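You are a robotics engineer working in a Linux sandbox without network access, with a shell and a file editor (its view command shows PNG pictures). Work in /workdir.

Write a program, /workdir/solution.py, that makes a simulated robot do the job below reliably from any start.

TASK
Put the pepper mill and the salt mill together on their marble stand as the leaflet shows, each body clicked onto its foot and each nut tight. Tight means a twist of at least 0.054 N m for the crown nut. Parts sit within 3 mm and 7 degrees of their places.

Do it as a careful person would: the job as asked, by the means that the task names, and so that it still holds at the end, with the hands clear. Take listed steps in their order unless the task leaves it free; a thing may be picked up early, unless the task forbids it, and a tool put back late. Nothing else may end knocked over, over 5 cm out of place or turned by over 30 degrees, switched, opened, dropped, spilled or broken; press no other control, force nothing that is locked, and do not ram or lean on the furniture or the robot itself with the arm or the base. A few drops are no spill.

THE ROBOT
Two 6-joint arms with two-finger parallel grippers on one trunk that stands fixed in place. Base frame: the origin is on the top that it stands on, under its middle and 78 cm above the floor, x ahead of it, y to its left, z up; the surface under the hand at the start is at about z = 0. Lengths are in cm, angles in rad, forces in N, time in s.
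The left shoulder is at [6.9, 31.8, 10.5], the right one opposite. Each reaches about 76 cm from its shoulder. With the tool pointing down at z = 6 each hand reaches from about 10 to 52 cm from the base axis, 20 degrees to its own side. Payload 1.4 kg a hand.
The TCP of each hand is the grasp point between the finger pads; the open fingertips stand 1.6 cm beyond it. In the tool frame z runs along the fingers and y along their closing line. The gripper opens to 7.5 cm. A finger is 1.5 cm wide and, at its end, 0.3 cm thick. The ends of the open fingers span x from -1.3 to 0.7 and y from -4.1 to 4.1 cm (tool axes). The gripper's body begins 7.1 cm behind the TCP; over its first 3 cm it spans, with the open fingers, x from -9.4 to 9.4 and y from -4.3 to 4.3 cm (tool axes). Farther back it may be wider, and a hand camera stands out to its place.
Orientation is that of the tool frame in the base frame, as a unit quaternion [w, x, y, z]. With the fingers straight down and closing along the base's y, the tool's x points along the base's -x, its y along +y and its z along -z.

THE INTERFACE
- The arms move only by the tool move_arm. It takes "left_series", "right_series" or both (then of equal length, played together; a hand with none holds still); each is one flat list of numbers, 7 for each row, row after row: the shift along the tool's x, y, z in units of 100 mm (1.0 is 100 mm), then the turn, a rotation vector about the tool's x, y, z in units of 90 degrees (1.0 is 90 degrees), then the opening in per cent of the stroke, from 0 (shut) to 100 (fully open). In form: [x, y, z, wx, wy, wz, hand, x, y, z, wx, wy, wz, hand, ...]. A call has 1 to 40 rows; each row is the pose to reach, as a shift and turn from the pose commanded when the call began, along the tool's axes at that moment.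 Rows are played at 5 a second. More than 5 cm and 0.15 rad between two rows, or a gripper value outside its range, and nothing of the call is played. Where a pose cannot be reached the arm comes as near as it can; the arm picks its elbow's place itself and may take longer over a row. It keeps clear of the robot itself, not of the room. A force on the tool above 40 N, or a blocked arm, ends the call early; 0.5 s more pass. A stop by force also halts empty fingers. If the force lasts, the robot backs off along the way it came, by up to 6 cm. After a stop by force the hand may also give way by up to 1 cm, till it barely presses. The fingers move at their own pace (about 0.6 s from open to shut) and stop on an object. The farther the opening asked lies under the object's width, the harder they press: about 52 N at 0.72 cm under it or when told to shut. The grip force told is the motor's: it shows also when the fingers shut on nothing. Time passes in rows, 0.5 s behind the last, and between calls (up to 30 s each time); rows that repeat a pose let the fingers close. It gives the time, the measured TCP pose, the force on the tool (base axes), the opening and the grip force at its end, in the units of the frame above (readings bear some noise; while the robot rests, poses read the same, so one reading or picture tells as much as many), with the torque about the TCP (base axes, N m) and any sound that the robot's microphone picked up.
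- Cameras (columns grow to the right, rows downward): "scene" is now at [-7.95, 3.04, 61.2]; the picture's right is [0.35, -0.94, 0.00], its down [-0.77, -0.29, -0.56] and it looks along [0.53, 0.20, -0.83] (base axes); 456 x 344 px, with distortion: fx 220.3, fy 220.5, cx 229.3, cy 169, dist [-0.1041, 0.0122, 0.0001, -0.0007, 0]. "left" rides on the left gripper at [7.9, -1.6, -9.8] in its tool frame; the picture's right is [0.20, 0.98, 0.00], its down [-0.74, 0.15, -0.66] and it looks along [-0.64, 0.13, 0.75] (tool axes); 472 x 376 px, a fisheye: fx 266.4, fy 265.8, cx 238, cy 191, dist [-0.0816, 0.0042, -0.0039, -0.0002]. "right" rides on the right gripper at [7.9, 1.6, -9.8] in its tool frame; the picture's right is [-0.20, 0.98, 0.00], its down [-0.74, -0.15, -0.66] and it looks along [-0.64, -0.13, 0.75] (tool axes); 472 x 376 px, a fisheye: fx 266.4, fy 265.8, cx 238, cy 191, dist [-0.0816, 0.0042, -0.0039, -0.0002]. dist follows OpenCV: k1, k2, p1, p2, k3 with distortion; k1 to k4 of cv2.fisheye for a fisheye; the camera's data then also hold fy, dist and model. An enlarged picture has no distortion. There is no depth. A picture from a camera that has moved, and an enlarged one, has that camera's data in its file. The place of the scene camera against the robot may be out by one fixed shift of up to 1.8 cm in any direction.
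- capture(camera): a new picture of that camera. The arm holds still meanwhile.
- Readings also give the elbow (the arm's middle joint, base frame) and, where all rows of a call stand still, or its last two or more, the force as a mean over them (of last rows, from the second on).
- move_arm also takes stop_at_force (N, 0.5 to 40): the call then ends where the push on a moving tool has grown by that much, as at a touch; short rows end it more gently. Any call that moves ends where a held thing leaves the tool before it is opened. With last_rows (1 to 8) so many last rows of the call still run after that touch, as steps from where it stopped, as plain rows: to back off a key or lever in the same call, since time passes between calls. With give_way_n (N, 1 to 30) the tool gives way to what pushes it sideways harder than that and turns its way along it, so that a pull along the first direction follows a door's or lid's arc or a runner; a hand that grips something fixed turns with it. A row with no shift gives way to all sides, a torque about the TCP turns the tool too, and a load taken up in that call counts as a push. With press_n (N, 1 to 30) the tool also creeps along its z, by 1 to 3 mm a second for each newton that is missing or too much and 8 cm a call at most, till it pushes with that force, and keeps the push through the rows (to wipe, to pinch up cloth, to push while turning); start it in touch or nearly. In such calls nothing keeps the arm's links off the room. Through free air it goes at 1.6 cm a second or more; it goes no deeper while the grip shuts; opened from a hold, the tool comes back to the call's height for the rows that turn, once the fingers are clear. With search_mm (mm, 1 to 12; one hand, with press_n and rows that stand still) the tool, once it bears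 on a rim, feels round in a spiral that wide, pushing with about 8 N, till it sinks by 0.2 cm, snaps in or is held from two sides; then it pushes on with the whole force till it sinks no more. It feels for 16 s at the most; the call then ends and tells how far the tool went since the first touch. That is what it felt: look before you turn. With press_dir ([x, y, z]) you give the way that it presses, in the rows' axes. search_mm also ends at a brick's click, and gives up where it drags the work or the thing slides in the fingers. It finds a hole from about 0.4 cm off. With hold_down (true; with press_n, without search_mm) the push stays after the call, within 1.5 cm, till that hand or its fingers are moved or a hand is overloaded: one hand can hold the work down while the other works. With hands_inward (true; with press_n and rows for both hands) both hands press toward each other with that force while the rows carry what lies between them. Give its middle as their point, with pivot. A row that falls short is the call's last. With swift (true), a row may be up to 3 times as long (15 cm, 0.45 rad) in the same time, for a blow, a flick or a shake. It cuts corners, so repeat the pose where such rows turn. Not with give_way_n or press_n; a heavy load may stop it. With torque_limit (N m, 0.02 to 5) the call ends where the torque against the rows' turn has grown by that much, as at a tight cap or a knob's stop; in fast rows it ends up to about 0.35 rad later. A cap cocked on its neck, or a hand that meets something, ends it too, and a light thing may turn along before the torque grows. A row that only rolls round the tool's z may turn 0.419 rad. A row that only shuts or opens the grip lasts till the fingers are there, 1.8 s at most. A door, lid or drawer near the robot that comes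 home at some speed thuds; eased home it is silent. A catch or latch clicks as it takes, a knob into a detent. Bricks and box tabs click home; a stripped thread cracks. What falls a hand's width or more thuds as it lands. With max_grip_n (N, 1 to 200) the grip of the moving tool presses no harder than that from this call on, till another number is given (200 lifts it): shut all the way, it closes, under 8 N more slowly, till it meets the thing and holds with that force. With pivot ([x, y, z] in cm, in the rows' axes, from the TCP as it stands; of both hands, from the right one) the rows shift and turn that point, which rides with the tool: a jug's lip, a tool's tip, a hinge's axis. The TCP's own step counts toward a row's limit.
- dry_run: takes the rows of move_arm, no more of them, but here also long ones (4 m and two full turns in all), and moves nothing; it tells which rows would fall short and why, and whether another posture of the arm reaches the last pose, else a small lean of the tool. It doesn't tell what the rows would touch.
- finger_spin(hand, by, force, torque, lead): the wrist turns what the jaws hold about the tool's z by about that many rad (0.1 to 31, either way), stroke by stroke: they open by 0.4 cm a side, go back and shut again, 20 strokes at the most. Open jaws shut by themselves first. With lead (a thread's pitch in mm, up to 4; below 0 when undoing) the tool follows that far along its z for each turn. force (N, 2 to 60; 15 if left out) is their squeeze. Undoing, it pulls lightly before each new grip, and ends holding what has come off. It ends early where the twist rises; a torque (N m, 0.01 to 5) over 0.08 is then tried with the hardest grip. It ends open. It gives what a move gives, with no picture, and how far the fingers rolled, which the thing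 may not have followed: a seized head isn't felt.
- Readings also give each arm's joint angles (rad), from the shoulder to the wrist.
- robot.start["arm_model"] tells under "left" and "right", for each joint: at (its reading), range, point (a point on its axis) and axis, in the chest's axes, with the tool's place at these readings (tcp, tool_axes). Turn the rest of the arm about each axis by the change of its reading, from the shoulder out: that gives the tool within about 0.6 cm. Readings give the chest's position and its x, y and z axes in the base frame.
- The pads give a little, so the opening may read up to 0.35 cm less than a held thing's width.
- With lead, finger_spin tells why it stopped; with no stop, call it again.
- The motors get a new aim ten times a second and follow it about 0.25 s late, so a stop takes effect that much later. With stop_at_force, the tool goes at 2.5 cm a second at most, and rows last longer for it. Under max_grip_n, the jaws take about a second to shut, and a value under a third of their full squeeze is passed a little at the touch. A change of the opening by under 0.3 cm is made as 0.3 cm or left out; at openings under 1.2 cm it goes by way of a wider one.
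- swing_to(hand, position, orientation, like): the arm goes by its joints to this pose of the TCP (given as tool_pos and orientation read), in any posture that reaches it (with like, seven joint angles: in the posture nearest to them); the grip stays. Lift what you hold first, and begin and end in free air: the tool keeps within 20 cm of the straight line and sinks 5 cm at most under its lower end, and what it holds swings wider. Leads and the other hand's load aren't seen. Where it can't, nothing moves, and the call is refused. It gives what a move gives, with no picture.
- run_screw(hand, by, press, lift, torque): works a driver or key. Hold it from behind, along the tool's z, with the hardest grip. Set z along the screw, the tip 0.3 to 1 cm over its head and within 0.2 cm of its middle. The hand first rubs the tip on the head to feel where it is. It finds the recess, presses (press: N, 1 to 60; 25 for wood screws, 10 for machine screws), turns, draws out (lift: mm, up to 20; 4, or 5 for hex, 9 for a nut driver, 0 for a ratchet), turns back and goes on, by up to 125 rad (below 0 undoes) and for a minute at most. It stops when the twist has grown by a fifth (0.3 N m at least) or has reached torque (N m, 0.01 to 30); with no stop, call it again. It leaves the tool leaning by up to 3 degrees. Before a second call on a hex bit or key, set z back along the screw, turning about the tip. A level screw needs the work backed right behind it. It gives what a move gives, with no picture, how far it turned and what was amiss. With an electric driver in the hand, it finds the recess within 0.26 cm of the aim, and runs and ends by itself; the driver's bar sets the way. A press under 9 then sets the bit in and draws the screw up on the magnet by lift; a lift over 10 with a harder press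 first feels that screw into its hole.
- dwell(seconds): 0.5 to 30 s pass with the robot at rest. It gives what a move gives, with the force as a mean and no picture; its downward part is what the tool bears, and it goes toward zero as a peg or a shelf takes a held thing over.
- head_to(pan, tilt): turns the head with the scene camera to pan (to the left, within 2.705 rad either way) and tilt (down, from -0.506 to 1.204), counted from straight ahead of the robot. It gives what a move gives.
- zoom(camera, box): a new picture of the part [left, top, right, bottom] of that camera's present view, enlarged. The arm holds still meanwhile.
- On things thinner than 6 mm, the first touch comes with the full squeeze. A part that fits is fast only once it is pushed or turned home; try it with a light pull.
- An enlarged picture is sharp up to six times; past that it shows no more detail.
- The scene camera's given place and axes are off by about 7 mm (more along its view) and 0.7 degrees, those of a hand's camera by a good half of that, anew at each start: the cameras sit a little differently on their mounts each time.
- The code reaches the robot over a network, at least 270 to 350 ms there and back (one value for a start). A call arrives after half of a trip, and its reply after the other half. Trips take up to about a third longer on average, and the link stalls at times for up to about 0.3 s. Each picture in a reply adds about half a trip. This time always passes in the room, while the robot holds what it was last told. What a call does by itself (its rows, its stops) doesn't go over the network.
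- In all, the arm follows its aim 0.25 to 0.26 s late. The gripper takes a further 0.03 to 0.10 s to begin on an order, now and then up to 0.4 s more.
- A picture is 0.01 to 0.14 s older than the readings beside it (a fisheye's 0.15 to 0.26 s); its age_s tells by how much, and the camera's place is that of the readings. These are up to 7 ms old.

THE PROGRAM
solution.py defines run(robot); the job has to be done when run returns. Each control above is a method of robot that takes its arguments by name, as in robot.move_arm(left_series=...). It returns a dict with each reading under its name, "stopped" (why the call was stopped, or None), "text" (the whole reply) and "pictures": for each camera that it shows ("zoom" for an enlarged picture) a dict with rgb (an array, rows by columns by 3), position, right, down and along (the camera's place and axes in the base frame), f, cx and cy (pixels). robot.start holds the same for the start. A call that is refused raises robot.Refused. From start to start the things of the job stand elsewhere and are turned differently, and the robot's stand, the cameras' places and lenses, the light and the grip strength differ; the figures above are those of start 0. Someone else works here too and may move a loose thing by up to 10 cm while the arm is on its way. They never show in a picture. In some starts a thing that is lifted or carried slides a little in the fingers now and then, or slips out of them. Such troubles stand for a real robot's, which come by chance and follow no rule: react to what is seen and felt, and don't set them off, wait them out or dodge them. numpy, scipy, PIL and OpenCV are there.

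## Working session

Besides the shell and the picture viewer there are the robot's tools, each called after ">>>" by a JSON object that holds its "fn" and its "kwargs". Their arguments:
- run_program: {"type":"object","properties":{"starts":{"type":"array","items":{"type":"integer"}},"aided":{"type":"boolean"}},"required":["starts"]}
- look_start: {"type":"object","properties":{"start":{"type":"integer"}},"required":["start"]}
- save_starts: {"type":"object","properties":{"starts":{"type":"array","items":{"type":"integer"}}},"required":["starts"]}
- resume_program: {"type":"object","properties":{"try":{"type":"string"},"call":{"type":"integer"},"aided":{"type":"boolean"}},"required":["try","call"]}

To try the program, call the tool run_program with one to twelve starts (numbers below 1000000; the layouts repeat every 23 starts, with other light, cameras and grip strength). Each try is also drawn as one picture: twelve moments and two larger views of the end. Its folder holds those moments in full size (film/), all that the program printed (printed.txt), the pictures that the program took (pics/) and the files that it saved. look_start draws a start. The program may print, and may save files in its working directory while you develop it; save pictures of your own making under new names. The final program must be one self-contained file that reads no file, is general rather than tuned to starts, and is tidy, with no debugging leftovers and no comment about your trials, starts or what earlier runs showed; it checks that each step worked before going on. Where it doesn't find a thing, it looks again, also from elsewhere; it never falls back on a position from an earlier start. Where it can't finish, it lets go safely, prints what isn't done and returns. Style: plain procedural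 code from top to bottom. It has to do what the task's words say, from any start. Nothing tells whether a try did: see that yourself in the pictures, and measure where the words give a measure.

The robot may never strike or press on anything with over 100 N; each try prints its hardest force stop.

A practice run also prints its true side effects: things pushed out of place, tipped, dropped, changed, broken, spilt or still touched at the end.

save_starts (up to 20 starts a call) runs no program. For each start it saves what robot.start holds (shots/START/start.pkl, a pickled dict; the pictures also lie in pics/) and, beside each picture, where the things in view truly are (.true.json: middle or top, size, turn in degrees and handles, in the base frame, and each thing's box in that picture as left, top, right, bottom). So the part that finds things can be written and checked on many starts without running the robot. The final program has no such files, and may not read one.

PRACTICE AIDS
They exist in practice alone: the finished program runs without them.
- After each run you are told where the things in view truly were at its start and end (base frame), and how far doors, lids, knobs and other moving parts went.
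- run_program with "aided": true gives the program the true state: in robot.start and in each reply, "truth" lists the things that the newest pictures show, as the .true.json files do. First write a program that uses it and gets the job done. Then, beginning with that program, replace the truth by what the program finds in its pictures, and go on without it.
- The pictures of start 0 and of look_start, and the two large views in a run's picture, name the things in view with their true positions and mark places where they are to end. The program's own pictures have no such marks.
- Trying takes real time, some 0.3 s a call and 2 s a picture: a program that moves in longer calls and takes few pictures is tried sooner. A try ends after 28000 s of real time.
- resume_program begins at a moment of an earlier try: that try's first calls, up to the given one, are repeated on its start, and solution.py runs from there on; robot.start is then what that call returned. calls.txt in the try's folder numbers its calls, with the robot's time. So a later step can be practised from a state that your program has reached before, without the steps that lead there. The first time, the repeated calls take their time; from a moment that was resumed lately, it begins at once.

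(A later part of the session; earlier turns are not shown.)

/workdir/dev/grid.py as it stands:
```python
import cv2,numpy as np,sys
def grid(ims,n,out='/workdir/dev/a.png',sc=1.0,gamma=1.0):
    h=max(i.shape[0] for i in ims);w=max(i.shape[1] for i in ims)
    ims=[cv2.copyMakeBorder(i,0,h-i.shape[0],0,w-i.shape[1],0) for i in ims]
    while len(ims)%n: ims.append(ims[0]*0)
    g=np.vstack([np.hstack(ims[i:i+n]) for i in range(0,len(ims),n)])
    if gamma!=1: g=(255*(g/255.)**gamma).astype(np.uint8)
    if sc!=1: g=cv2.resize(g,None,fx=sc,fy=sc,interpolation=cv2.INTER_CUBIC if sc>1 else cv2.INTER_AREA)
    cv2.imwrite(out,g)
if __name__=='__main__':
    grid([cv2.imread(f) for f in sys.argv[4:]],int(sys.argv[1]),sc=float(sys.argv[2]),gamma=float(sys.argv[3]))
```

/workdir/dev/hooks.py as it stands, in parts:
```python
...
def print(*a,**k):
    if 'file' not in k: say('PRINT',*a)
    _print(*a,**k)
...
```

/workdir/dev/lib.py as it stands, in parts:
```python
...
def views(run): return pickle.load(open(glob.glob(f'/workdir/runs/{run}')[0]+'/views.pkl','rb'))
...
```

```bash
cd /workdir; cat src/8_fit.py; cat dev/hooks.py dev/lib.py dev/see.py dev/mk.sh dev/t_all.py; nproc; free -g
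```

```text
# ---------------------------------------------------------------- putting on

# Levels are heights of a part's lower end over the stand's top.
LEVEL = {'foot': 0, 'shaft': -0.8, 'ring': 0.4, 'spring': 1.9, 'body': 1.3, 'head': 8.9, 'nut': 12.2}
ROD_TOP = LEVEL['shaft'] + height('shaft')
THREAD_START, PITCH = 12.8, 0.14
# Narrow places on a part's way down: their level, how far it goes in, and how well it must be aimed.
GATES = {
    'foot': [(0.4, 0.4, 0.1)],
    'shaft': [(0.0, 0.8, 0.08)],
    'ring': [(1.9, 0.6, 0.09)],
    'spring': [(ROD_TOP, 0.6, 0.09)],
    'body': [(1.9, 0.4, 0.12)],
    'head': [(ROD_TOP, 0.6, 0.09), (9.5, 0.6, 0.18)],
    'nut': [(ROD_TOP, ROD_TOP - THREAD_START, 0.08)],
}
# Where to feel for a gate, as (ahead, left) of where it is seen.
FEELS = [(0, 0), (0, 0), (-.13, 0), (.13, 0), (0, .12), (0, -.12), (-.26, 0), (.26, 0)]


def carried(part):
    """Update the held part's pose from the hand's."""
    P, R = tool_pose()
    part.pos, part.R = P + R @ part.hold[0], R @ part.hold[1]


def pose_holding(part, pos, R):
    """The tool pose nearest to R that has the held part upright with its lower end at pos."""
    R = swing(R @ part.hold[1][:, 2], UP) @ R
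    return pos - R @ part.hold[0], R


def heading_of(R):
    return np.arctan2(-R[1, 0], -R[0, 0])


def stack(mill):
    return [part for (owner, _), part in S.parts.items() if owner == mill and part.fitted]


def level_of(part):
    return part.pos[2] - S.stand.pos[2]


def on_mill(mill, level):
    return seat(mill) + level * UP


def suppose_at(part, level):
    part.pos, part.R = on_mill(part.mill, level), np.eye(3)


def arrival_level(part):
    return (ROD_TOP if S.parts[part.mill, 'shaft'].fitted else 1.2) + 1.7


def room_at(part, poses):
    """Room to the joints' limits and to everything but the part's own mill."""
    room = min(joint_room(posture_for(*pose)) for pose in poses)
    return room, clearance(poses, GRIP[part.kind].opening, obstacles(part, *stack(part.mill)))


def plan_fitting(part):
    """Tool axes for putting a part on its mill. A shaft's square peg is kept square to the stand."""
    R, plans = tool_pose()[1], []
    turns = bearing(seat(part.mill)) - heading_of(R) + np.arange(-60, 61, 10) * DEG
    if part.kind == 'shaft':
        peg = S.stand.R.T @ R @ part.hold[1][:, 0]
        turns = np.arange(-2, 3) * np.pi / 2 - np.arctan2(peg[1], peg[0])
    for turn in turns:
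        poses = [pose_holding(part, on_mill(part.mill, level), rot(UP * turn) @ R)
                 for level in np.linspace(arrival_level(part), LEVEL[part.kind] + 0.5, 4)]
        room, gap = room_at(part, poses)
        if room > 0.02 and gap > 0.2:
            merit = min(gap, 2) + 10 * min(room, 0.12) + heading_merit(part.mill, heading_of(poses[0][1]))
            plans.append((merit, poses[0][1]))
    if not plans:
        raise Trouble(f'the {part.mill} mill is out of reach')
    return max(plans, key=lambda plan: plan[0])[1]


def watch(part, reach):
    """Measure a part against its mill in both cameras."""
    if part is S.held:
        carried(part)
    fixed = [t for t in stack(part.mill) if t is not part]
    for t in fixed:
        suppose_at(t, LEVEL[t.kind])
    if S.parts[part.mill, 'body'].fitted:
        fixed = [t for t in fixed if t.kind not in ('ring', 'spring')]
    below = thing('rim', on_mill(part.mill, 0 if level_of(part) < 6 else min(level_of(part) - 2.5, 8.5)))
    points = np.vstack([circle(part, radius(part.kind), h) for h in (0, min(height(part.kind), 9))]
                       + [circle(below, 2.9, 0)])
    cams = [look(points, 0.3 + reach), look(np.vstack([points, seat(part.mill)]), 1 + reach, 'scene')]
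    others = fixed + [part] + [t for t in things(part) if flat_distance(t.pos, seat(part.mill)) > 1]
    for cam in cams:
        cam.pos -= best_shift(cam, fixed + [S.stand], others, reach + 0.2, cam.R)[0]
    snap(cams[0], part, others, reach + 0.2, cams[0].R)
    slacks = [slack(part, [.3] * 3, [.03, .08, .03], tool_pose()[1], on_axis(part, GRIP[part.kind].h)),
              *[slack(cam, [.2] * 3) for cam in cams],
              *[slack(t, [.05, .05, .02], np.array([.012, .012, 0]) * (t.kind == 'shaft')) for t in fixed]]
    refine(cams, [part] + fixed + [S.stand], slacks, others, (14, 9, 6, 4, 2.5))
    if part.support < 0.4:
        raise Trouble(f'{name(part)} is not seen where it should be')
    hold(part)


def gate_point(part, level):
    shaft = S.parts[part.mill, 'shaft']
    return on_axis(shaft, height('shaft')) if level == ROD_TOP else on_mill(part.mill, level)


def line_up(part, R, level, offset, tolerance):
    """Bring the held part to just over a gate, aimed at it."""
    for _ in range(5):
        goal = gate_point(part, level) + offset
        miss = np.linalg.norm(miss_below(goal, part.hold[0]))
        if miss > 0.5 or not 0.2 < level_of(part) - level < 1.2 or lean(part) > 3 * DEG:
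            move(pose_holding(part, goal + 0.8 * UP, R), step=1.5)
        elif miss < tolerance:
            return
        trim(goal, part.hold[0], 0.7 * tolerance)
        watch(part, 0.3)


def free_turn(part, R, most):
    """How far, up to `most`, the hand can turn about the mill with the part."""
    for turn in most * np.linspace(1, 0, 10):
        room, gap = room_at(part, [pose_holding(part, part.pos, rot(UP * turn * u) @ R) for u in (0.5, 1)])
        if room > 0.05 and gap > 0.7:
            break
    return turn


def twirl(part, R, most):
    """Turn the held part to and fro under a light push, so that it finds its way in."""
    turns = [free_turn(part, R, most), free_turn(part, R, -most), 0]
    poses = [pose_holding(part, part.pos, rot(UP * turn) @ R) for turn in turns]
    postures = postures_along(S.q, poses, 1.0, part.hold[0])
    push = pushing(-4 * UP, part.hold[0])
    play([aim + push for aim in aims_along(postures)])


def pass_gate(part, R, level, depth, tolerance):
    """Feed the held part through a narrow place; where it catches, lift it and feel round."""
    if level_of(part) > level + 2.5:
        move(pose_holding(part, on_mill(part.mill, level + 1.5), R), step=1.2)
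        watch(part, 0.4)
    for attempt, feel in enumerate(FEELS):
        line_up(part, R, level, rot(UP * heading_of(R))[:, :2] @ feel, tolerance)
        for push in range(3):
            if push < 2:
                dip(level_of(part) - level + depth + 0.15 + 0.3 * push, part.hold[0])
            else:
                twirl(part, R, (20 + 25 * (attempt > 0) * (part.kind == 'shaft')) * DEG)
            watch(part, 0.3)
            if level_of(part) < level - 0.55 * depth and flat_distance(part.pos, gate_point(part, level)) < 0.45:
                return
        dip(level_of(part) - level - 0.7, part.hold[0])
        watch(part, 0.3)
    raise Trouble(f'{name(part)} does not go in')


def click_home(body):
    """Push the body down, harder and harder, until its catch snaps."""
    rest = S.q - DROOP
    for force in range(10, 39, 4):
        told = play([rest + pushing(-force * UP, body.hold[0])] * 3)
        if 'snap' in told or 'click' in told:
            body.clicked = True
            break
    play([rest] * 2)


def screw_down(nut, R):
    """Turn the nut down stroke by stroke until it is tight and the fingers slide on it."""
    grip, about = GRIP['nut'], nut.hold[0].copy()
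    R = pose_holding(nut, nut.pos, rot(UP * (bearing(nut.pos) - heading_of(R))) @ R)[1]
    first, last = free_turn(nut, R, 57 * DEG), free_turn(nut, R, -57 * DEG)
    centre, levels = nut.pos.copy(), []

    def sweep(turn, drop, opening):
        axes = rot(UP * turn) @ R
        aims = aims_along(postures_along(S.q, [(centre - drop * UP - axes @ about, axes)], 1.0, about, 0.18))
        play([S.aim] + aims, [opening] * (len(aims) + 1))

    sweep(last, 0.2, 0)
    S.held = None
    for stroke in range(30):
        sweep(first, 0, grip.opening)
        sweep(last, 0.1, 0)
        if not gripped(nut):
            raise Trouble(f'{name(nut)} is not between the fingers')
        twist = (S.aim - S.q)[5] * STIFFNESS[5]
        centre[2] = max(centre[2] - PITCH * (first - last) / (2 * np.pi), S.stand.pos[2] + LEVEL['nut'])
        say('stroke', stroke, round(twist, 3), S.width, DEV.last['left_wrist_torque'], DEV.last['left_wrist_force'])
        if stroke % 3 == 2:
            watch(nut, 0.3)
            levels.append(level_of(nut))
            if len(levels) > 2 and levels[-3] - levels[-1] < 0.06 and levels[-1] < LEVEL['nut'] + 0.3:
                return sweep(0, 0, grip.opening)
    raise Trouble(f'{name(nut)} does not come tight')


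def let_go(part):
    S.held = None
    set_jaws(min(GRIP[part.kind].width + 1.4, FULL_OPENING))
    P, R = tool_pose()
    move(raised(P - 3.5 * R[:, 2] * [1, 1, 0], R, P[2] - 3.5 * R[2, 2]), step=1.5)


def put_on(part):
    R = plan_fitting(part)
    travel(*pose_holding(part, on_mill(part.mill, arrival_level(part)), R))
    watch(part, 0.8)
    for gate in GATES[part.kind]:
        pass_gate(part, R, *gate)
    if part.kind == 'spring':
        move(pose_holding(part, on_mill(part.mill, LEVEL['spring'] + 1.3), R), step=1.2)
    elif part.kind == 'body':
        click_home(part)
    elif part.kind == 'nut':
        screw_down(part, R)
    let_go(part)
    suppose_at(part, LEVEL[part.kind])
    watch(part, 0.4)
    if abs(level_of(part) - LEVEL[part.kind]) > 0.3 or lean(part) > 5 * DEG:
        raise Trouble(f'{name(part)} does not sit in its place')
    if part.kind == 'body' and not getattr(part, 'clicked', False):
        raise Trouble(f'{name(part)} has not clicked')
    suppose_at(part, LEVEL[part.kind])
    part.fitted = True


# ---------------------------------------------------------------- the job

def withdraw():
    travel(*lookout(bearing(tool_pose()[0])))


def set_back(part):
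    """Take the held part off its mill and stand it where it came from."""
    carried(part)
    if flat_distance(part.pos, seat(part.mill)) < 2:
        move(pose_holding(part, on_mill(part.mill, arrival_level(part)), tool_pose()[1]), step=1.2)
    P, R = part.home
    travel(P + 3.5 * UP, R)
    move((P, R), step=0.7)
    carried(part)
    let_go(part)


def tidy_up():
    """Get the hand empty and clear of everything."""
    if S.held and gripped(S.held):
        set_back(S.held)
    elif S.opening == 0:
        S.held = None
        set_jaws(min(S.width + 1.4, FULL_OPENING))
    withdraw()


def install(mill, kind):
    for attempt in range(4):
        try:
            if attempt or len(S.parts) < len(MILLS) * len(LEVEL):
                survey()
            if (mill, kind) not in S.parts:
                raise Trouble(f'the {mill} {kind} was not found')
            pick(S.parts[mill, kind])
            return put_on(S.parts[mill, kind])
        except Trouble as trouble:
            print(f'{trouble}; trying again')
            tidy_up()
    raise Trouble(f'the {mill} {kind} could not be fitted')


def run(robot):
    steps = [(mill, kind) for kind in LEVEL for mill in MILLS]
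    try:
        get_ready(robot)
        while steps:
            install(*steps[0])
            steps.pop(0)
        withdraw()
        print('Both mills are assembled.')
    except (Trouble, robot.Refused) as trouble:
        print(f'Stopped: {trouble}. Not done:', ', '.join(' '.join(step) for step in steps))


# ---- dev hooks
import pickle, time, gzip, base64, copy, traceback
np.set_printoptions(precision=2,suppress=True,linewidth=200)
DEV=SimpleNamespace(log=[],n=0,base=0,shots=0,t0=time.time(),last={},off=False,views=[],truth=[],known={},quiet=False,f=open('trace.txt','w'))
def say(*a): print(f"[{DEV.n+DEV.base} {DEV.last.get('time_s',0):.0f}s]",*a,flush=True,file=DEV.f)
_print=print
def print(*a,**k):
    if 'file' not in k: say('PRINT',*a)
    _print(*a,**k)
class Tap:
    def __init__(s,r): s.r=r; s.start=r.start; s.Refused=r.Refused; DEV.log.append(('start',{},dict(r.start))); DEV.last=r.start
    def __getattr__(s,n):
        def f(**k):
            try: r=getattr(s.r,n)(**k)
            except s.Refused as e:
                say('REFUSED',n,e); DEV.n+=1; DEV.log.append((n,k,str(e))); raise
            DEV.n+=1
            q=dict(r);q['pictures']={c:dict(p,rgb=cv2.imencode('.jpg',p['rgb'],[1,95])[1]) for c,p in r.get('pictures',{}).items()}
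            DEV.log.append((n,k,q))
            if 'time_s' in r: DEV.last=r
            if 'truth' in r and n=='zoom':
                if DEV.truth and DEV.tt==DEV.n-1: DEV.truth=r['truth']+[t for t in DEV.truth if not any(t['name']==u['name'] and t['centre']==u['centre'] for u in r['truth'])]
                else: DEV.truth=r['truth']
                DEV.tt=DEV.n
            if r.get('stopped'): say('STOPPED',n,r['stopped'])
            for l in r['text'].split('\n'):
                if not l.startswith(('time_s','left','right','chest','head pan')) and 'times; it has' not in l and 'stops so far' not in l: say('   TEXT',l[:300])
            return r
        return f
def dump():
    if not DEV.off: pickle.dump(DEV.log,open('log.pkl','wb'));pickle.dump(DEV.views,open('views.pkl','wb'))
def slim(c):
    d={k:copy.copy(v) for k,v in vars(c).items() if k not in('image','fields','rgb')};d['jpg']=cv2.imencode('.jpg',c.rgb,[1,95])[1];return SimpleNamespace(**d)
_refine=refine
def refine(cams,items,slacks,others=(),widths=(10,7,5,4,3,2.5)):
    r=_refine(cams,items,slacks,others,widths)
    for c in cams:
        if not hasattr(c,'jpg'): c.jpg=cv2.imencode('.jpg',c.rgb,[1,95])[1]
    DEV.views.append((DEV.n+DEV.base,[SimpleNamespace(**{k:v if k=='jpg' else copy.copy(v) for k,v in vars(c).items() if k not in('image','fields','rgb')}) for c in cams],copy.deepcopy((items,list(others))),DEV.truth,S.held is not None))
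    return r
def checkpoint(tag):
    d={k:v for k,v in vars(S).items() if k!='robot'}
    for l in d['lens'].values(): l.rgb=l.image=None
    pickle.dump(d,open(f'ck_{DEV.n+DEV.base:04d}_{tag}.pkl','wb'))
def restore(robot,b):
    vars(S).update(pickle.loads(gzip.decompress(base64.b64decode(b)))); S.robot=robot
def true_of(part):
    c=on_axis(part,height(part.kind)/2);ts=[t for t in DEV.truth if part.kind in t['name']]
    if not ts: return ''
    t=min(ts,key=lambda t:np.linalg.norm(c-t['centre']))
    return f"| T {t['centre']} y{t['yaw']:.0f} t{t['tilt']} L{t['foot_top_z'][0]-5.6:.1f}"
def wrap(n,after,before=None):
    f=globals()[n]
    def g(*a,**k):
        b=before(*a,**k) if before else None;r=None
        try:
            r=f(*a,**k);return r
        finally: after(b,r,*a,**k)
    globals()[n]=g
def _w0(part,reach):
    if part is S.held: carried(part)
    return part.pos.copy()
wrap('sight_loose',lambda p0,r,part,reach:say('sight',part.kind,'d',part.pos-p0,'z',round(part.pos[2]-board_z(),2),'s',round(part.support,2),'off',off_grip(part),true_of(part)),lambda part,reach:part.pos.copy())
wrap('watch',lambda p0,r,part,reach:say('watch',part.kind,'d',part.pos-p0,'L',round(level_of(part),2),'off',(part.pos-seat(part.mill))[:2],'lean',(part.R[:2,2]/DEG).round(1),'tip',(gate_point(part,ROD_TOP)-seat(part.mill))[:2] if level_of(part)>8 else '','s',round(getattr(part,'support',0),2),true_of(part)),_w0)
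wrap('trim',lambda a,r,goal,about,tolerance:say('trim',a[0],'->',miss_below(goal,about),DEV.n-a[1]),lambda goal,about,tolerance:(miss_below(goal,about),DEV.n))
wrap('dip',lambda z,r,depth,about:say('dip',round(depth,2),round(z-tool_pose()[0][2],2)),lambda *a:tool_pose()[0][2])
wrap('twirl',lambda z,r,*a:say('twirl',round(z-tool_pose()[0][2],2)),lambda *a:tool_pose()[0][2])
wrap('pick',lambda z,r,part:say('== picked',name(part),S.width,'heading',round(heading_of(tool_pose()[1])/DEG)))
wrap('plan_fitting',lambda z,R,part:say('fit heading',None if R is None else round(heading_of(R)/DEG)))
wrap('survey',lambda z,r:say('survey',len(S.parts),' '.join(f'{m[0]}{k}{(p.pos[:2]-S.stand.pos[:2]).round(1)}' for (m,k),p in S.parts.items() if not p.fitted)))
wrap('get_ready',lambda z,r,robot:say('ready',getattr(S,'stand',None) and S.stand.pos,len(getattr(S,'sights',[]))))
wrap('install',lambda z,r,m,k:None,lambda m,k:(say('#### install',m,k),checkpoint(m[0]+k)))
import sys,glob,pickle,numpy as np,cv2,copy
from types import SimpleNamespace as NS
exec(compile(''.join(open(f).read() for f in sorted(glob.glob('/workdir/src/*.py'))),'src','exec'),globals())
from grid import grid as montage
np.set_printoptions(precision=2,suppress=True,linewidth=200)
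def wake(c):
    c=copy.copy(c)
    if hasattr(c,'jpg'): c.rgb=cv2.imdecode(c.jpg,1)
    c.image=cv2.GaussianBlur(np.sqrt(c.rgb.astype(np.float32)/255+.02),(0,0),.7);c.fields={};return c
def views(run): return pickle.load(open(glob.glob(f'/workdir/runs/{run}')[0]+'/views.pkl','rb'))
def draw(cam,items,others=(),text='',size=440,around=None,dots=True):
    lo=np.zeros(2);span=cam.size.max()
    if around is not None:
        X,r=around;span=2*r*cam.focal[0]/np.linalg.norm(X-cam.pos);lo=project(cam,X)-span/2
    k=size/span;M=np.array([[k,0,-k*lo[0]],[0,k,-k*lo[1]]])
    im=cv2.warpAffine(np.ascontiguousarray((255*(cam.rgb[:,:,::-1]/255.)**0.75).astype(np.uint8)),M,(size,size),flags=cv2.INTER_CUBIC)
    for it,col in zip(items,[(0,255,0),(255,0,255),(0,255,255),(255,255,0),(0,0,255)]*9):
        if not dots: break
        for u,v in np.round((project(cam,outline(cam,it,list(items)+list(others))[:,:3])-lo)*k).astype(int):
            if 0<=u<size and 0<=v<size: im[v:v+2,u:u+2]=col
    cv2.putText(im,text,(4,16),0,0.5,(0,0,255),1);return im
"""see.py COLS RADIUS RUN:N,N.. : logged fits -> dev/a.png (radius 0 = whole picture; trailing r = raw)"""
from lib import *
ims=[];rad=float(sys.argv[2])
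for a in sys.argv[3:]:
    run,ns=a.split(':');V=views(run)
    for n in ns.split(','):
        v=[v for v in V if v[0]==int(n.rstrip('r'))][-1];items,others=v[2]
        for c in v[1]:
            ims.append(draw(wake(c),items,others,f'{run} {n} {items[0].kind} {items[0].support:.2f}',400,(on_axis(items[0],min(1.5,height(items[0].kind)/2)),rad) if rad else None,not n.endswith('r')))
montage(ims,int(sys.argv[1]))
#!/bin/bash
# mk.sh TEST [checkpoint.pkl]
cd /workdir; cat src/*.py dev/hooks.py > solution.py
if [ -n "$2" ]; then python3 -c "
import gzip,base64,re;print('CK=',base64.b64encode(gzip.compress(open('$2','rb').read())));print('DEV.base=',int(re.search(r'ck_(\d+)','$2').group(1)))" >> solution.py; fi
cat dev/$1.py >> solution.py; python3 -m py_compile solution.py; date
_run=run
def run(robot):
    try:
        if 'CK' in globals():
            tap=Tap(robot);restore(tap,CK)
            globals()['get_ready']=lambda r:None
            _i=install
            globals()['install']=lambda m,k:None if (m,k) in S.parts and S.parts[m,k].fitted else _i(m,k)
            _run(tap)
        else: _run(Tap(robot))
    except Exception: say(traceback.format_exc());raise
    finally: say('real',round(time.time()-DEV.t0),'cpu',round(time.process_time()));dump()
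2
               total        used        free      shared  buff/cache   available
Mem:               3           0           3           0           0           3
Swap:              0           0           0
```

```bash
cd /workdir/dev; cat > err0.py <<'E'
from lib import *
for run in ['021_start0','021_start2','021_start8','021_start13']:
    V=views(run)
    print(run,len(V),sum(len(v[1])==2 and v[2][0][-1].kind=='stand' for v in V))
v=[v for v in V if len(v[1])==2 and v[2][0][-1].kind=='stand'][20]
for t in v[3]: print(t)
print(v[1][0].size,v[1][0].focal,v[1][1].size,v[1][1].focal,v[1][1].pos)
E
python3 err0.py; grep -E "watch (ring|spring)" ../runs/021_start13/trace.txt | cut -c1-200 | head -60
```

```text
021_start0 76 30
021_start2 64 34
021_start8 126 91
021_start13 195 126
{'name': 'pepper mill foot', 'centre': [39.6, 30.0, 6.6], 'size': [5.0, 5.0, 1.9], 'yaw': -112.0, 'tilt': 0, 'foot_top_z': [5.6, 7.5]}
{'name': 'silver cone shaft', 'centre': [39.8, 30.3, 13.5], 'size': [2.2, 2.2, 14.0], 'yaw': -180.0, 'tilt': 3, 'foot_top_z': [6.5, 20.6]}
{'name': 'silver burr ring', 'centre': [26.0, 54.7, 4.9], 'size': [3.2, 3.2, 2.6], 'yaw': -90.0, 'tilt': 0, 'foot_top_z': [3.6, 6.2]}
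{'name': 'mill spring', 'centre': [28.5, 48.7, 5.0], 'size': [1.2, 1.2, 2.8], 'yaw': -90.0, 'tilt': 0, 'foot_top_z': [3.6, 6.4]}
{'name': 'pepper mill head', 'centre': [43.5, 54.4, 5.3], 'size': [5.1, 5.1, 3.3], 'yaw': -90.0, 'tilt': 0, 'foot_top_z': [3.6, 6.9]}
{'name': 'salt mill foot', 'centre': [39.6, 20.4, 6.6], 'size': [5.0, 5.0, 1.9], 'yaw': -120.0, 'tilt': 0, 'foot_top_z': [5.6, 7.5]}
{'name': 'white cone shaft', 'centre': [35.7, 10.0, 10.6], 'size': [2.2, 2.2, 14.0], 'yaw': -90.0, 'tilt': 0, 'foot_top_z': [3.7, 17.6]}
{'name': 'white burr ring', 'centre': [26.5, 19.7, 4.9], 'size': [3.2, 3.2, 2.6], 'yaw': -90.0, 'tilt': 0, 'foot_top_z': [3.6, 6.2]}
{'name': 'mill spring', 'centre': [28.5, 43.2, 5.0], 'size': [1.2, 1.2, 2.8], 'yaw': -90.0, 'tilt': 0, 'foot_top_z': [3.6, 6.4]}
{'name': 'salt mill head', 'centre': [35.0, 54.4, 5.3], 'size': [5.1, 5.1, 3.3], 'yaw': -90.0, 'tilt': 0, 'foot_top_z': [3.6, 6.9]}
{'name': 'pepper mill body', 'centre': [43.5, 46.2, 7.7], 'size': [5.0, 5.0, 8.2], 'yaw': -90.0, 'tilt': 0, 'foot_top_z': [3.6, 11.8]}
{'name': 'crown nut', 'centre': [23.3, 48.7, 4.4], 'size': [1.7, 1.7, 1.6], 'yaw': -90.0, 'tilt': 0, 'foot_top_z': [3.6, 5.2]}
{'name': 'salt mill body', 'centre': [43.5, 10.0, 7.7], 'size': [5.0, 5.0, 8.2], 'yaw': -90.0, 'tilt': 0, 'foot_top_z': [3.6, 11.8]}
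{'name': 'crown nut', 'centre': [23.3, 43.2, 4.4], 'size': [1.7, 1.7, 1.6], 'yaw': -90.0, 'tilt': 0, 'foot_top_z': [3.6, 5.2]}
{'name': 'butter wrapper', 'centre': [38.0, -26.1, 3.1], 'corners': [[40.0, -24.9, 3.0], [36.8, -24.0, 3.0], [35.9, -27.3, 3.1], [39.1, -28.2, 3.1]], 'top_z': 3.2, 'own_corners': [[36.8, -24.0, 3.0], [35.9, -27.3, 3.1], [39.1, -28.2, 3.1], [40.0, -24.9, 3.0]], 'lies_open': 1.0}
{'name': 'small glass bowl', 'centre': [38.1, -25.9, 2.1], 'size': [8.7, 8.7, 4.2], 'yaw': -90.0, 'tilt': 0, 'foot_top_z': [0.0, 4.2]}
[472 472] [386.9 386.9] [456 347] [980.4 980.4] [-9.79  5.2  60.47]
[224 451s] watch ring d [0.29 0.22 0.28] L 14.77 off [0.04 0.31] lean [1.  0.5] tip [ 0.08 -0.09] s 0.91 | T [39.5, 30.5, 21.6] y120 t1 L14.7
[227 456s] watch ring d [-0.1  -0.21 -0.21] L 2.9 off [-0.28 -0.23] lean [1.2 0.8] tip  s 0.83 | T [39.0, 30.0, 9.8] y120 t1 L2.9
[231 465s] watch ring d [-0.02 -0.04  0.05] L 3.07 off [0.12 0.11] lean [0.4 0.1] tip  s 0.84 | T [39.5, 30.2, 10.0] y121 t0 L3.1
[235 474s] watch ring d [ 0.02 -0.    0.  ] L 3.05 off [0.09 0.01] lean [0.5 0.3] tip  s 0.82 | T [39.4, 30.2, 10.0] y121 t0 L3.1
[238 478s] watch ring d [-0.07  0.13  0.01] L 1.54 off [0.05 0.01] lean [3.2 0.2] tip  s 0.84 | T [39.5, 30.1, 8.5] y121 t3 L1.5
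[242 483s] watch ring d [-0.08  0.02 -0.05] L 0.35 off [-0.08  0.02] lean [ 1.2 -1.1] tip  s 0.85 | T [39.5, 30.1, 7.3] y121 t0 L0.4
[253 507s] watch ring d [0.48 0.11 0.38] L 14.66 off [0.26 0.32] lean [ 1.6 -0.3] tip [ 0.07 -0.03] s 0.86 | T [39.7, 20.8, 21.4] y-41 t1 L14.4
[256 512s] watch ring d [-0.16 -0.08 -0.48] L 2.66 off [-0.35  0.08] lean [ 2.2 -0.2] tip  s 0.85 | T [39.0, 20.6, 9.6] y-41 t1 L2.7
[260 521s] watch ring d [-0.05 -0.14 -0.02] L 2.87 off [ 0.1  -0.05] lean [1.1 0.1] tip  s 0.81 | T [39.4, 20.5, 9.8] y-41 t0 L2.9
[263 525s] watch ring d [-0.02 -0.01 -0.03] L 1.21 off [ 0.05 -0.04] lean [ 2.9 -0.7] tip  s 0.82 | T [39.4, 20.5, 8.2] y-41 t2 L1.2
[267 530s] watch ring d [-0.05 -0.   -0.  ] L 0.4 off [-0.05 -0.  ] lean [-0.6  0.1] tip  s 0.92 | T [39.5, 20.5, 7.3] y-40 t0 L0.4
[281 564s] watch spring d [0.22 0.3  0.13] L 15.02 off [0.3  0.48] lean [-1.2 -0.2] tip [ 0.03 -0.13] s 0.77 | T [39.0, 30.9, 22.2] y-141 t1 L15.2
[286 574s] watch spring d [-0.01 -0.12 -0.03] L 13.73 off [-0.05 -0.22] lean [0.6 0.1] tip [ 0.03 -0.15] s 0.76 | T [38.6, 30.3, 20.9] y-140 t3 L13.9
[289 578s] watch spring d [-0.03 -0.09  0.06] L 12.99 off [ 0.37 -0.2 ] lean [1.8 0.5] tip [ 0.15 -0.13] s 0.77 | T [39.1, 30.3, 20.2] y-141 t4 L13.1
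[292 581s] watch spring d [0.05 0.02 0.1 ] L 13.08 off [ 0.89 -0.25] lean [0.8 0.9] tip [0.02 0.08] s 0.8 | T [39.7, 30.2, 20.2] y-142 t3 L13.1
[295 588s] watch spring d [ 0.08 -0.01  0.08] L 13.09 off [ 1.07 -0.07] lean [-0.4 -0.6] tip [0.05 0.21] s 0.77 | T [39.7, 30.4, 20.2] y-143 t3 L13.1
[298 592s] watch spring d [ 0.02  0.1  -0.23] L 13.53 off [ 0.98 -0.08] lean [-1.7 -0.1] tip [ 0.02 -0.12] s 0.79 | T [39.6, 30.4, 20.7] y-143 t4 L13.7
[302 598s] watch spring d [ 0.02 -0.15  0.04] L 14.01 off [-0.16 -0.32] lean [-0.5  0.6] tip [ 0.06 -0.13] s 0.72 | T [38.5, 30.2, 21.2] y-144 t3 L14.2
[306 607s] watch spring d [ 0.11  0.04 -0.03] L 13.97 off [-0.02 -0.09] lean [-0.9  0.5] tip [ 0.05 -0.13] s 0.74 | T [38.5, 30.4, 21.2] y-144 t3 L14.2
[309 612s] watch spring d [ 0.09 -0.08 -0.02] L 13.93 off [-0.12 -0.24] lean [-1.  1.] tip [ 0.03 -0.14] s 0.75 | T [38.3, 30.3, 21.2] y-144 t3 L14.1
[312 616s] watch spring d [0.04 0.03 0.02] L 12.46 off [ 0.32 -0.25] lean [1.8 0.9] tip [ 0.05 -0.1 ] s 0.7 | T [38.8, 30.4, 19.8] y-144 t4 L12.7
[317 625s] watch spring d [ 0.07 -0.02 -0.04] L 1.86 off [ 0.07 -0.02] lean [-0.5 -0.5] tip  s 0.65 | T [38.3, 30.6, 10.0] y-143 t0 L3.0
[328 648s] watch spring d [0.32 0.18 0.05] L 15.05 off [0.34 0.34] lean [-1.1  0.7] tip [ 0.04 -0.08] s 0.72 | T [39.5, 20.9, 22.1] y-155 t1 L15.0
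[333 658s] watch spring d [-0.1  -0.2  -0.01] L 14.06 off [-0.2 -0.2] lean [0.6 0.3] tip [ 0.   -0.06] s 0.7 | T [39.1, 20.4, 21.1] y-154 t2 L14.1
[336 663s] watch spring d [ 0.02  0.02 -0.03] L 14.0 off [-0.2   0.05] lean [ 1.3 -0.9] tip [ 0.01 -0.04] s 0.72 | T [39.0, 20.6, 21.0] y-154 t1 L14.0
[339 668s] watch spring d [ 0.04 -0.04  0.15] L 13.22 off [ 0.51 -0.12] lean [ 2.8 -0.9] tip [0.15 0.04] s 0.8 | T [39.8, 20.4, 20.2] y-154 t2 L13.2
[342 671s] watch spring d [-0.01 -0.12  0.06] L 13.24 off [ 1.29 -0.37] lean [ 2.  -0.7] tip [0.18 0.23] s 0.78 | T [40.6, 20.2, 20.2] y-154 t1 L13.2
[345 678s] watch spring d [ 0.06  0.25 -0.19] L 11.21 off [0.44 0.39] lean [ 4.1 -1.2] tip [0.03 0.14] s 0.8 | T [39.6, 20.9, 18.3] y-153 t4 L11.2
[348 684s] watch spring d [-0.17 -0.07  0.04] L 13.75 off [-0.32  0.46] lean [ 1.2 -1.3] tip [ 0.04 -0.05] s 0.86 | T [39.0, 21.0, 20.8] y-153 t0 L13.8
[353 694s] watch spring d [ 0.17  0.03 -0.  ] L 13.8 off [0.04 0.11] lean [-0.1 -0.4] tip [ 0.06 -0.07] s 0.72 | T [39.1, 20.6, 20.8] y-153 t1 L13.8
[356 698s] watch spring d [-0.11 -0.05 -0.02] L 13.76 off [-0.22 -0.08] lean [ 0.6 -0.3] tip [ 0.06 -0.05] s 0.72 | T [39.0, 20.5, 20.8] y-153 t1 L13.8
[360 707s] watch spring d [-0.04 -0.06  0.03] L 13.82 off [-0.18 -0.13] lean [-0.1  0.2] tip [ 0.06 -0.05] s 0.65 | T [39.0, 20.5, 20.8] y-153 t2 L13.8
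[364 715s] watch spring d [-0.08 -0.02  0.05] L 13.9 off [-0.16 -0.07] lean [-0.6  0.3] tip [ 0.08 -0.07] s 0.73 | T [39.1, 20.5, 20.9] y-153 t1 L13.8
[367 720s] watch spring d [-0.01  0.01  0.02] L 12.63 off [ 0.18 -0.1 ] lean [1.5 0.1] tip [ 0.07 -0.05] s 0.8 | T [39.5, 20.5, 19.6] y-153 t2 L12.6
[372 728s] watch spring d [-0.08 -0.01 -0.12] L 1.78 off [-0.08 -0.01] lean [-0.1  0. ] tip  s 0.74 | T [39.4, 20.5, 8.9] y-153 t0 L1.9
```

```bash
cd /workdir/dev; python3 see.py 4 4 021_start13:302r,302,356r,356 >/dev/null; echo ok
```

```text
ok
```

View /workdir/dev/a.png

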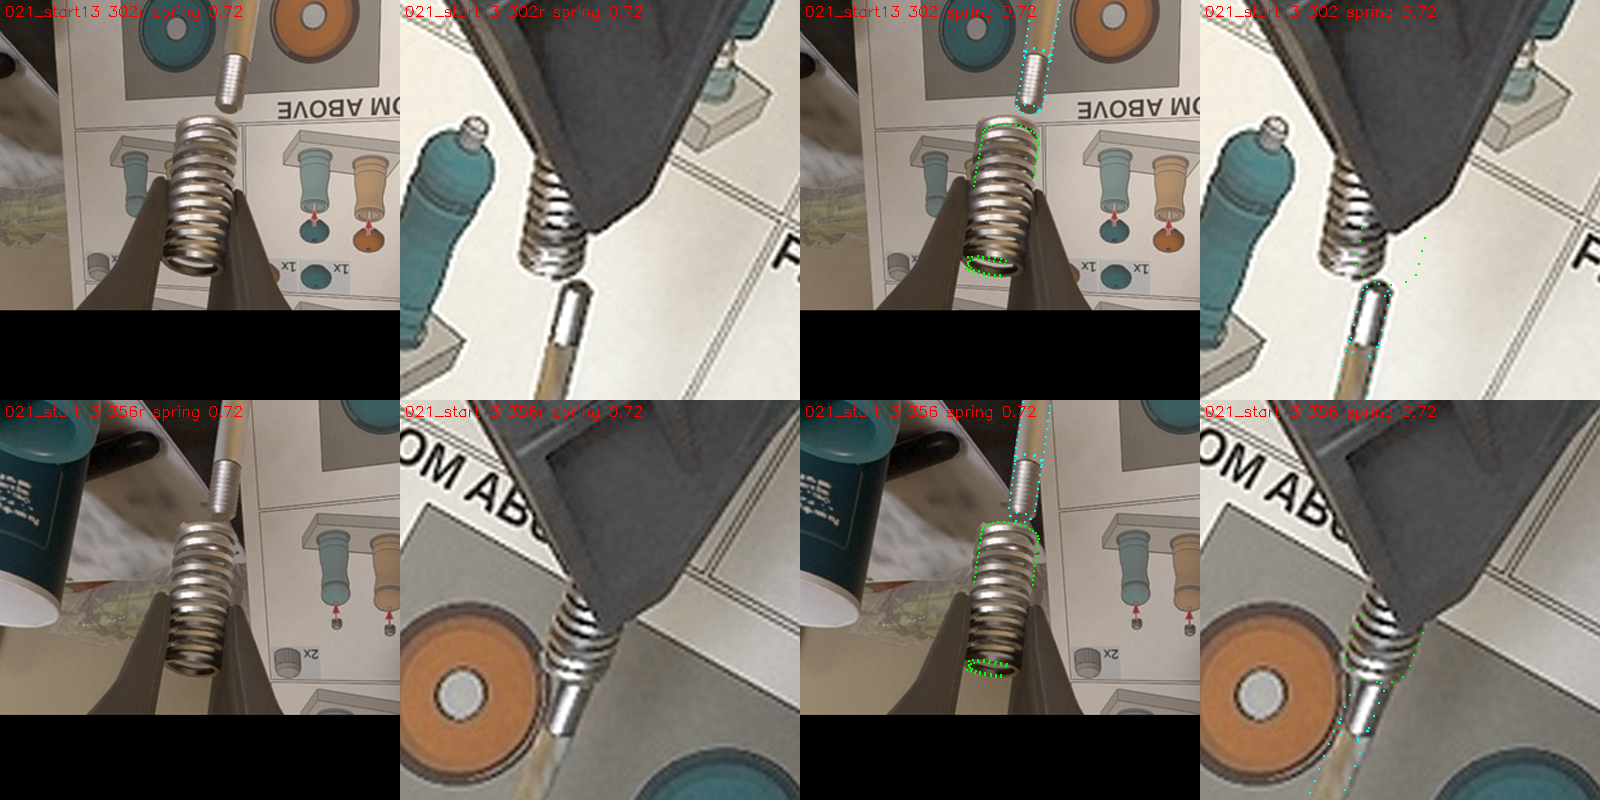

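```bash
cd /workdir/dev; cat prof.py grid.py; cat mock.py | head -80
```

```text
from v1 import *;from grid import grid
PROF=dict(
 nut=[(0,0),(.84,0),(.84,1.05),(.7,1.35),(.38,1.52),(0,1.6)],
 spring=[(.42,0),(.6,0),(.6,2.8),(.42,2.8)],
 ring=[(1.2,0),(1.6,0),(1.6,2.5),(1.5,2.6),(1.2,2.6)],
 foot=[(.65,0),(2.5,0),(2.5,1.2),(2.02,1.2),(2.02,1.75),(1.9,1.9),(1.68,1.9),(1.68,.4),(.65,.4)],
 head=[(.38,0),(1.55,0),(1.55,.45),(2.0,.5),(2.4,1.0),(2.55,1.6),(2.4,2.2),(1.95,2.8),(1.2,3.15),(.38,3.3)],
 body=[(2.05,0),(2.5,0),(2.5,1.0),(2.38,1.15),(2.5,1.6),(2.45,2.6),(2.2,4.0),(2.0,5.3),(2.05,6.3),(2.25,7.4),(2.25,7.9),(2.1,8.2),(1.65,8.2),(1.65,1)],
 shaft=[(0,0),(.35,0),(.35,1.1),(1.1,1.1),(1.1,1.4),(.62,3.1),(.35,3.1),(.35,12.6),(.29,12.6),(.29,13.9),(.2,14),(0,14)],
 holder=[(1.15,0),(1.45,0),(1.45,1.25),(1.15,1.3)])
TH=dict(n1=('nut',23.3,53.7),n2=('nut',23.3,48.2),s1=('spring',28.5,53.7),s2=('spring',28.5,48.2),r1=('ring',26,59.7),r2=('ring',26.5,24.7),f1=('foot',35,51.2),f2=('foot',26.5,15.7),h1=('head',43.5,59.4),h2=('head',35,59.4),b1=('body',43.5,51.2),b2=('body',43.5,15),x1=('shaft',44.5,43.8),x2=('shaft',35.7,15),o1=('holder',44.5,43.8),o2=('holder',35.7,15))
L=pickle.load(open('/workdir/runs/008_start3/log.pkl','rb'))
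cams=[prep(cam_of(r['pictures']['zoom'])) for t,r in L]
for c,(t,r) in zip(cams,L): c['read']=r['read']
USE=[(0,'n1'),(3,'n2'),(1,'s1'),(4,'s2'),(2,'r1'),(12,'r2'),(5,'f1'),(7,'f1'),(11,'f2'),(4,'h1'),(4,'h2'),(5,'h1'),(6,'h2'),(8,'h1'),(8,'b1'),(15,'b2'),(9,'x1'),(10,'x1'),(13,'x2'),(14,'x2'),(10,'o1'),(13,'o2')]
def place(n): k,x,y=TH[n];return np.array([x,y,3.65 if k=='shaft' else 3.6])
cache={}
def view(key,c,n,prof,vis):
    P,T,M,cnt=lathe_edges(prof,place(n),UP,c['pos'],step=0.08,counts=None if vis else cache[key])
    if vis:
        cache[key]=cnt;i=np.nonzero(M)[0];h=lathe_hides(prof,place(n),UP,P[i],c['pos'])
        for m in TH:
            if m!=n: h|=lathe_hides(PROF[TH[m][0]],place(m),UP,P[i],c['pos'])
        h|=P[i,2]<3.59
        M[i[h]]=False
    return c,P,T,M
def about(c,n,x):
    Q=Ro.from_rotvec(x[3:]).as_matrix();o=place(n)+[0,0,PROF[TH[n][0]][-1][1]*.5]
    return dict(c,pos=o+Q@(c['pos']-o)+x[:3],R=Q@c['R'])
if __name__=='__main__':
  ims=[];out={}
  for kind in PROF:
    use=[(i,n) for i,n in USE if TH[n][0]==kind];cs=[];p0=np.array(PROF[kind],float)
    for i,n in use:
        c=cams[i];d,s=shift_search(*view(0,c,n,p0,True),90);c=moved(c,np.r_[0,0,0,c['R']@np.array([d[1],-d[0],0])/c['f']])
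        x,q,_=fit(lambda x,v:[view(0,about(c,n,x),n,p0,v)],np.zeros(6),[.5,.5,.5,.04,.04,.04],[12,10,8,6,5,4]);cs.append(about(c,n,x))
    sg=np.full(p0.shape,.06);sg[(p0[:,0]==p0[:,0].max())|(p0[:,0]==0),0]=.005;sg[(p0[:,1]==0)|(p0[:,1]==p0[:,1].max()),1]=.005;m=p0.size
    x,q,cov=fit(lambda x,v:[view(k,about(c,n,x[m+6*k:m+6*k+6]),n,x[:m].reshape(-1,2),v) for k,(c,(i,n)) in enumerate(zip(cs,use))],np.r_[p0.ravel(),np.zeros(6*len(cs))],np.r_[sg.ravel(),[.3,.3,.3,.02,.02,.02]*len(cs)],[8,6,5,4,3,3])
    p=x[:m].reshape(-1,2);print(kind,round(q,2),[tuple(v) for v in np.round(p,2).tolist()])
    for k,(c,(i,n)) in enumerate(zip(cs,use)):
        c,P,T,M=view(0,about(c,n,x[m+6*k:m+6*k+6]),n,p,True);im=overlay(c,P,M);uv=project(c,P[M]);lo=np.maximum(uv.min(0)*2-20,0).astype(int);hi=(uv.max(0)*2+20).astype(int);im=im[lo[1]:hi[1],lo[0]:hi[0]];s=400/max(im.shape[:2]);ims.append(cv2.resize(im,None,fx=s,fy=s,interpolation=cv2.INTER_AREA))
  grid([ims[k] for k in (0,1,3,4,5,6,7,8,9,10,12,13,14,15,16,17,18,19,20,21)],5,sc=0.9)
import cv2,numpy as np,sys
def grid(ims,n,out='/workdir/dev/a.png',sc=1.0,gamma=1.0):
    h=max(i.shape[0] for i in ims);w=max(i.shape[1] for i in ims)
    ims=[cv2.copyMakeBorder(i,0,h-i.shape[0],0,w-i.shape[1],0) for i in ims]
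    while len(ims)%n: ims.append(ims[0]*0)
    g=np.vstack([np.hstack(ims[i:i+n]) for i in range(0,len(ims),n)])
    if gamma!=1: g=(255*(g/255.)**gamma).astype(np.uint8)
    if sc!=1: g=cv2.resize(g,None,fx=sc,fy=sc,interpolation=cv2.INTER_CUBIC if sc>1 else cv2.INTER_AREA)
    cv2.imwrite(out,g)
if __name__=='__main__':
    grid([cv2.imread(f) for f in sys.argv[4:]],int(sys.argv[1]),sc=float(sys.argv[2]),gamma=float(sys.argv[3]))
"""mock.py START.. : run the planning of src/*.py on a kinematic robot with perfect sight"""
import sys,glob,pickle,json,numpy as np,time
from types import SimpleNamespace as NS
src=''.join(open(f).read() for f in sorted(glob.glob('/workdir/src/*.py')))
T={'body':[(43.5,51.2),(43.5,15)],'foot':[(35,51.2),(26.5,15.7)],'head':[(43.5,59.4),(35,59.4)],'ring':[(26,59.7),(26.5,24.7)],'shaft':[(44.5,43.8),(35.7,15)],'spring':[(28.5,53.7),(28.5,48.2)],'nut':[(23.3,53.7),(23.3,48.2)]}
def go(n,verbose):
    g={};exec(compile(src,'src','exec'),g);m=NS(**g);S=m.S
    start=pickle.load(open(f'/workdir/shots/{n}/start.pkl','rb'))
    th=json.load(open(glob.glob(f'/workdir/shots/{n}/pics/*scene*.true.json')[0]))['things']
    off=np.array([t['centre'][:2] for t in th if t['name']=='salt mill foot'][0])-T['foot'][1]
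    class Robot:
        class Refused(Exception): pass
        t=0;w=7.5;calls=0
        def reply(s):
            q=s.q;P=m.chain(q)[0]
            return {'left_joint angles':[q[0],q[1],0,*q[2:]],'left_tool_pos':P,'left_gripper_width':s.w,'left_grip_force':10,'text':'snap','stopped':None}
        def swing_to(s,**k): s.aim=s.q.copy();return s.reply()
        def move_arm(s,left_series,**k):
            P0,R0=m.chain(s.aim)[:2];s.calls+=1;s.t+=.9
            for r in np.reshape(left_series,(-1,7)):
                a=m.joints_for(P0+R0@r[:3]*10,R0@m.rot(r[3:6]*np.pi/2),s.aim,m.chain);s.aim=a;s.t+=.2
                s.q=np.clip(s.q,a+m.DROOP-m.FRICTION,a+m.DROOP+m.FRICTION)
                s.w=max(r[6]*.075,m.GRIP[s.kind].width if hasattr(s,'kind') else 0)
            return s.reply()
    rb=Robot();rb.start=start;rb.q=np.array(start['left_joint angles'])[m.JOINTS];rb.aim=rb.q.copy()
    g['say']=lambda *a:None;g['DEV']=NS(last={'left_wrist_torque':0,'left_wrist_force':0})
    g['calibrate_mount']=lambda:None
    def find_stand():
        S.stand=m.thing('stand',[39.5+off[0],30.2+off[1],5.6]);return S.stand.pos
    g['find_stand']=find_stand
    def sight_stand(*a): S.sights.append(0)
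    g['sight_stand']=sight_stand
    g['look']=lambda *a,**k:NS(pos=np.zeros(3),R=np.eye(3))
    g['best_shift']=lambda *a:(np.zeros(3),1);g['find_lean']=lambda *a:0;g['refine']=lambda *a:0
    g['colours_at']=lambda *a:np.zeros((3,3))
    g['candidates']=lambda cams,kind,others:[m.thing(kind,[*(np.array(p)+off),3.6],colour=i) for i,p in enumerate(T[kind])]
    g['mills_for']=lambda kind,c:[m.MILLS[c]]
    def sight_loose(part,reach): rb.kind=part.kind;rb.t+=1.5;return True
    g['sight_loose']=sight_loose
    def watch(part,reach):
        rb.t+=3;part.support=1
        if part is S.held: m.carried(part)
        elif part.kind=='nut': m.suppose_at(part,12.2)
        m.hold(part)
    g['watch']=watch
    out=[]
    pg=g['plan_grasp']
    def plan_grasp(part):
        r=pg(part);h,t=r;gap=m.clearance([m.grasp_pose(part,h,t),m.hover_pose(part,h,t)],m.GRIP[part.kind].opening,m.obstacles(part))
        out.append(f'\n {part.mill[0]}{part.kind:7} turn {(h-m.bearing(part.pos))/m.DEG:4.0f} tilt {t/m.DEG:.0f} gap {gap:.1f}');return r
    g['plan_grasp']=plan_grasp
    pf=g['plan_fitting']
    def plan_fitting(part):
        R=pf(part);ro,gap=m.room_at(part,[m.pose_holding(part,m.on_mill(part.mill,l),R) for l in np.linspace(m.arrival_level(part),m.LEVEL[part.kind]+.5,4)])
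        out.append(f'| fit {m.heading_of(R)/m.DEG:4.0f} room {ro:.2f} gap {gap:.1f}');return R
    g['plan_fitting']=plan_fitting
    ft=g['free_turn']
    def free_turn(*a):
        r=ft(*a);out.append(f'ft {r/m.DEG:.0f}');return r
    g['free_turn']=free_turn
    tr=g['travel'];pl=g['play'];top=[0]
    def play(aims,*a,**k):
        top[0]=max([top[0]]+[m.chain(q)[0][2] for q in aims]);return pl(aims,*a,**k)
    g['play']=play
    def travel(*a):
        top[0]=0;tr(*a);out.append(f'z{top[0]:.0f}')
    g['travel']=travel
    t0=time.time();print(n,off,end=' ');g['run'](rb)
    if verbose: print(' '.join(out))
    print('   sim',round(rb.t),'calls',rb.calls,'cpu',round(time.time()-t0))
if __name__=='__main__':
    for n in sys.argv[1:]: go(int(n.rstrip('v')),n.endswith('v'))
```

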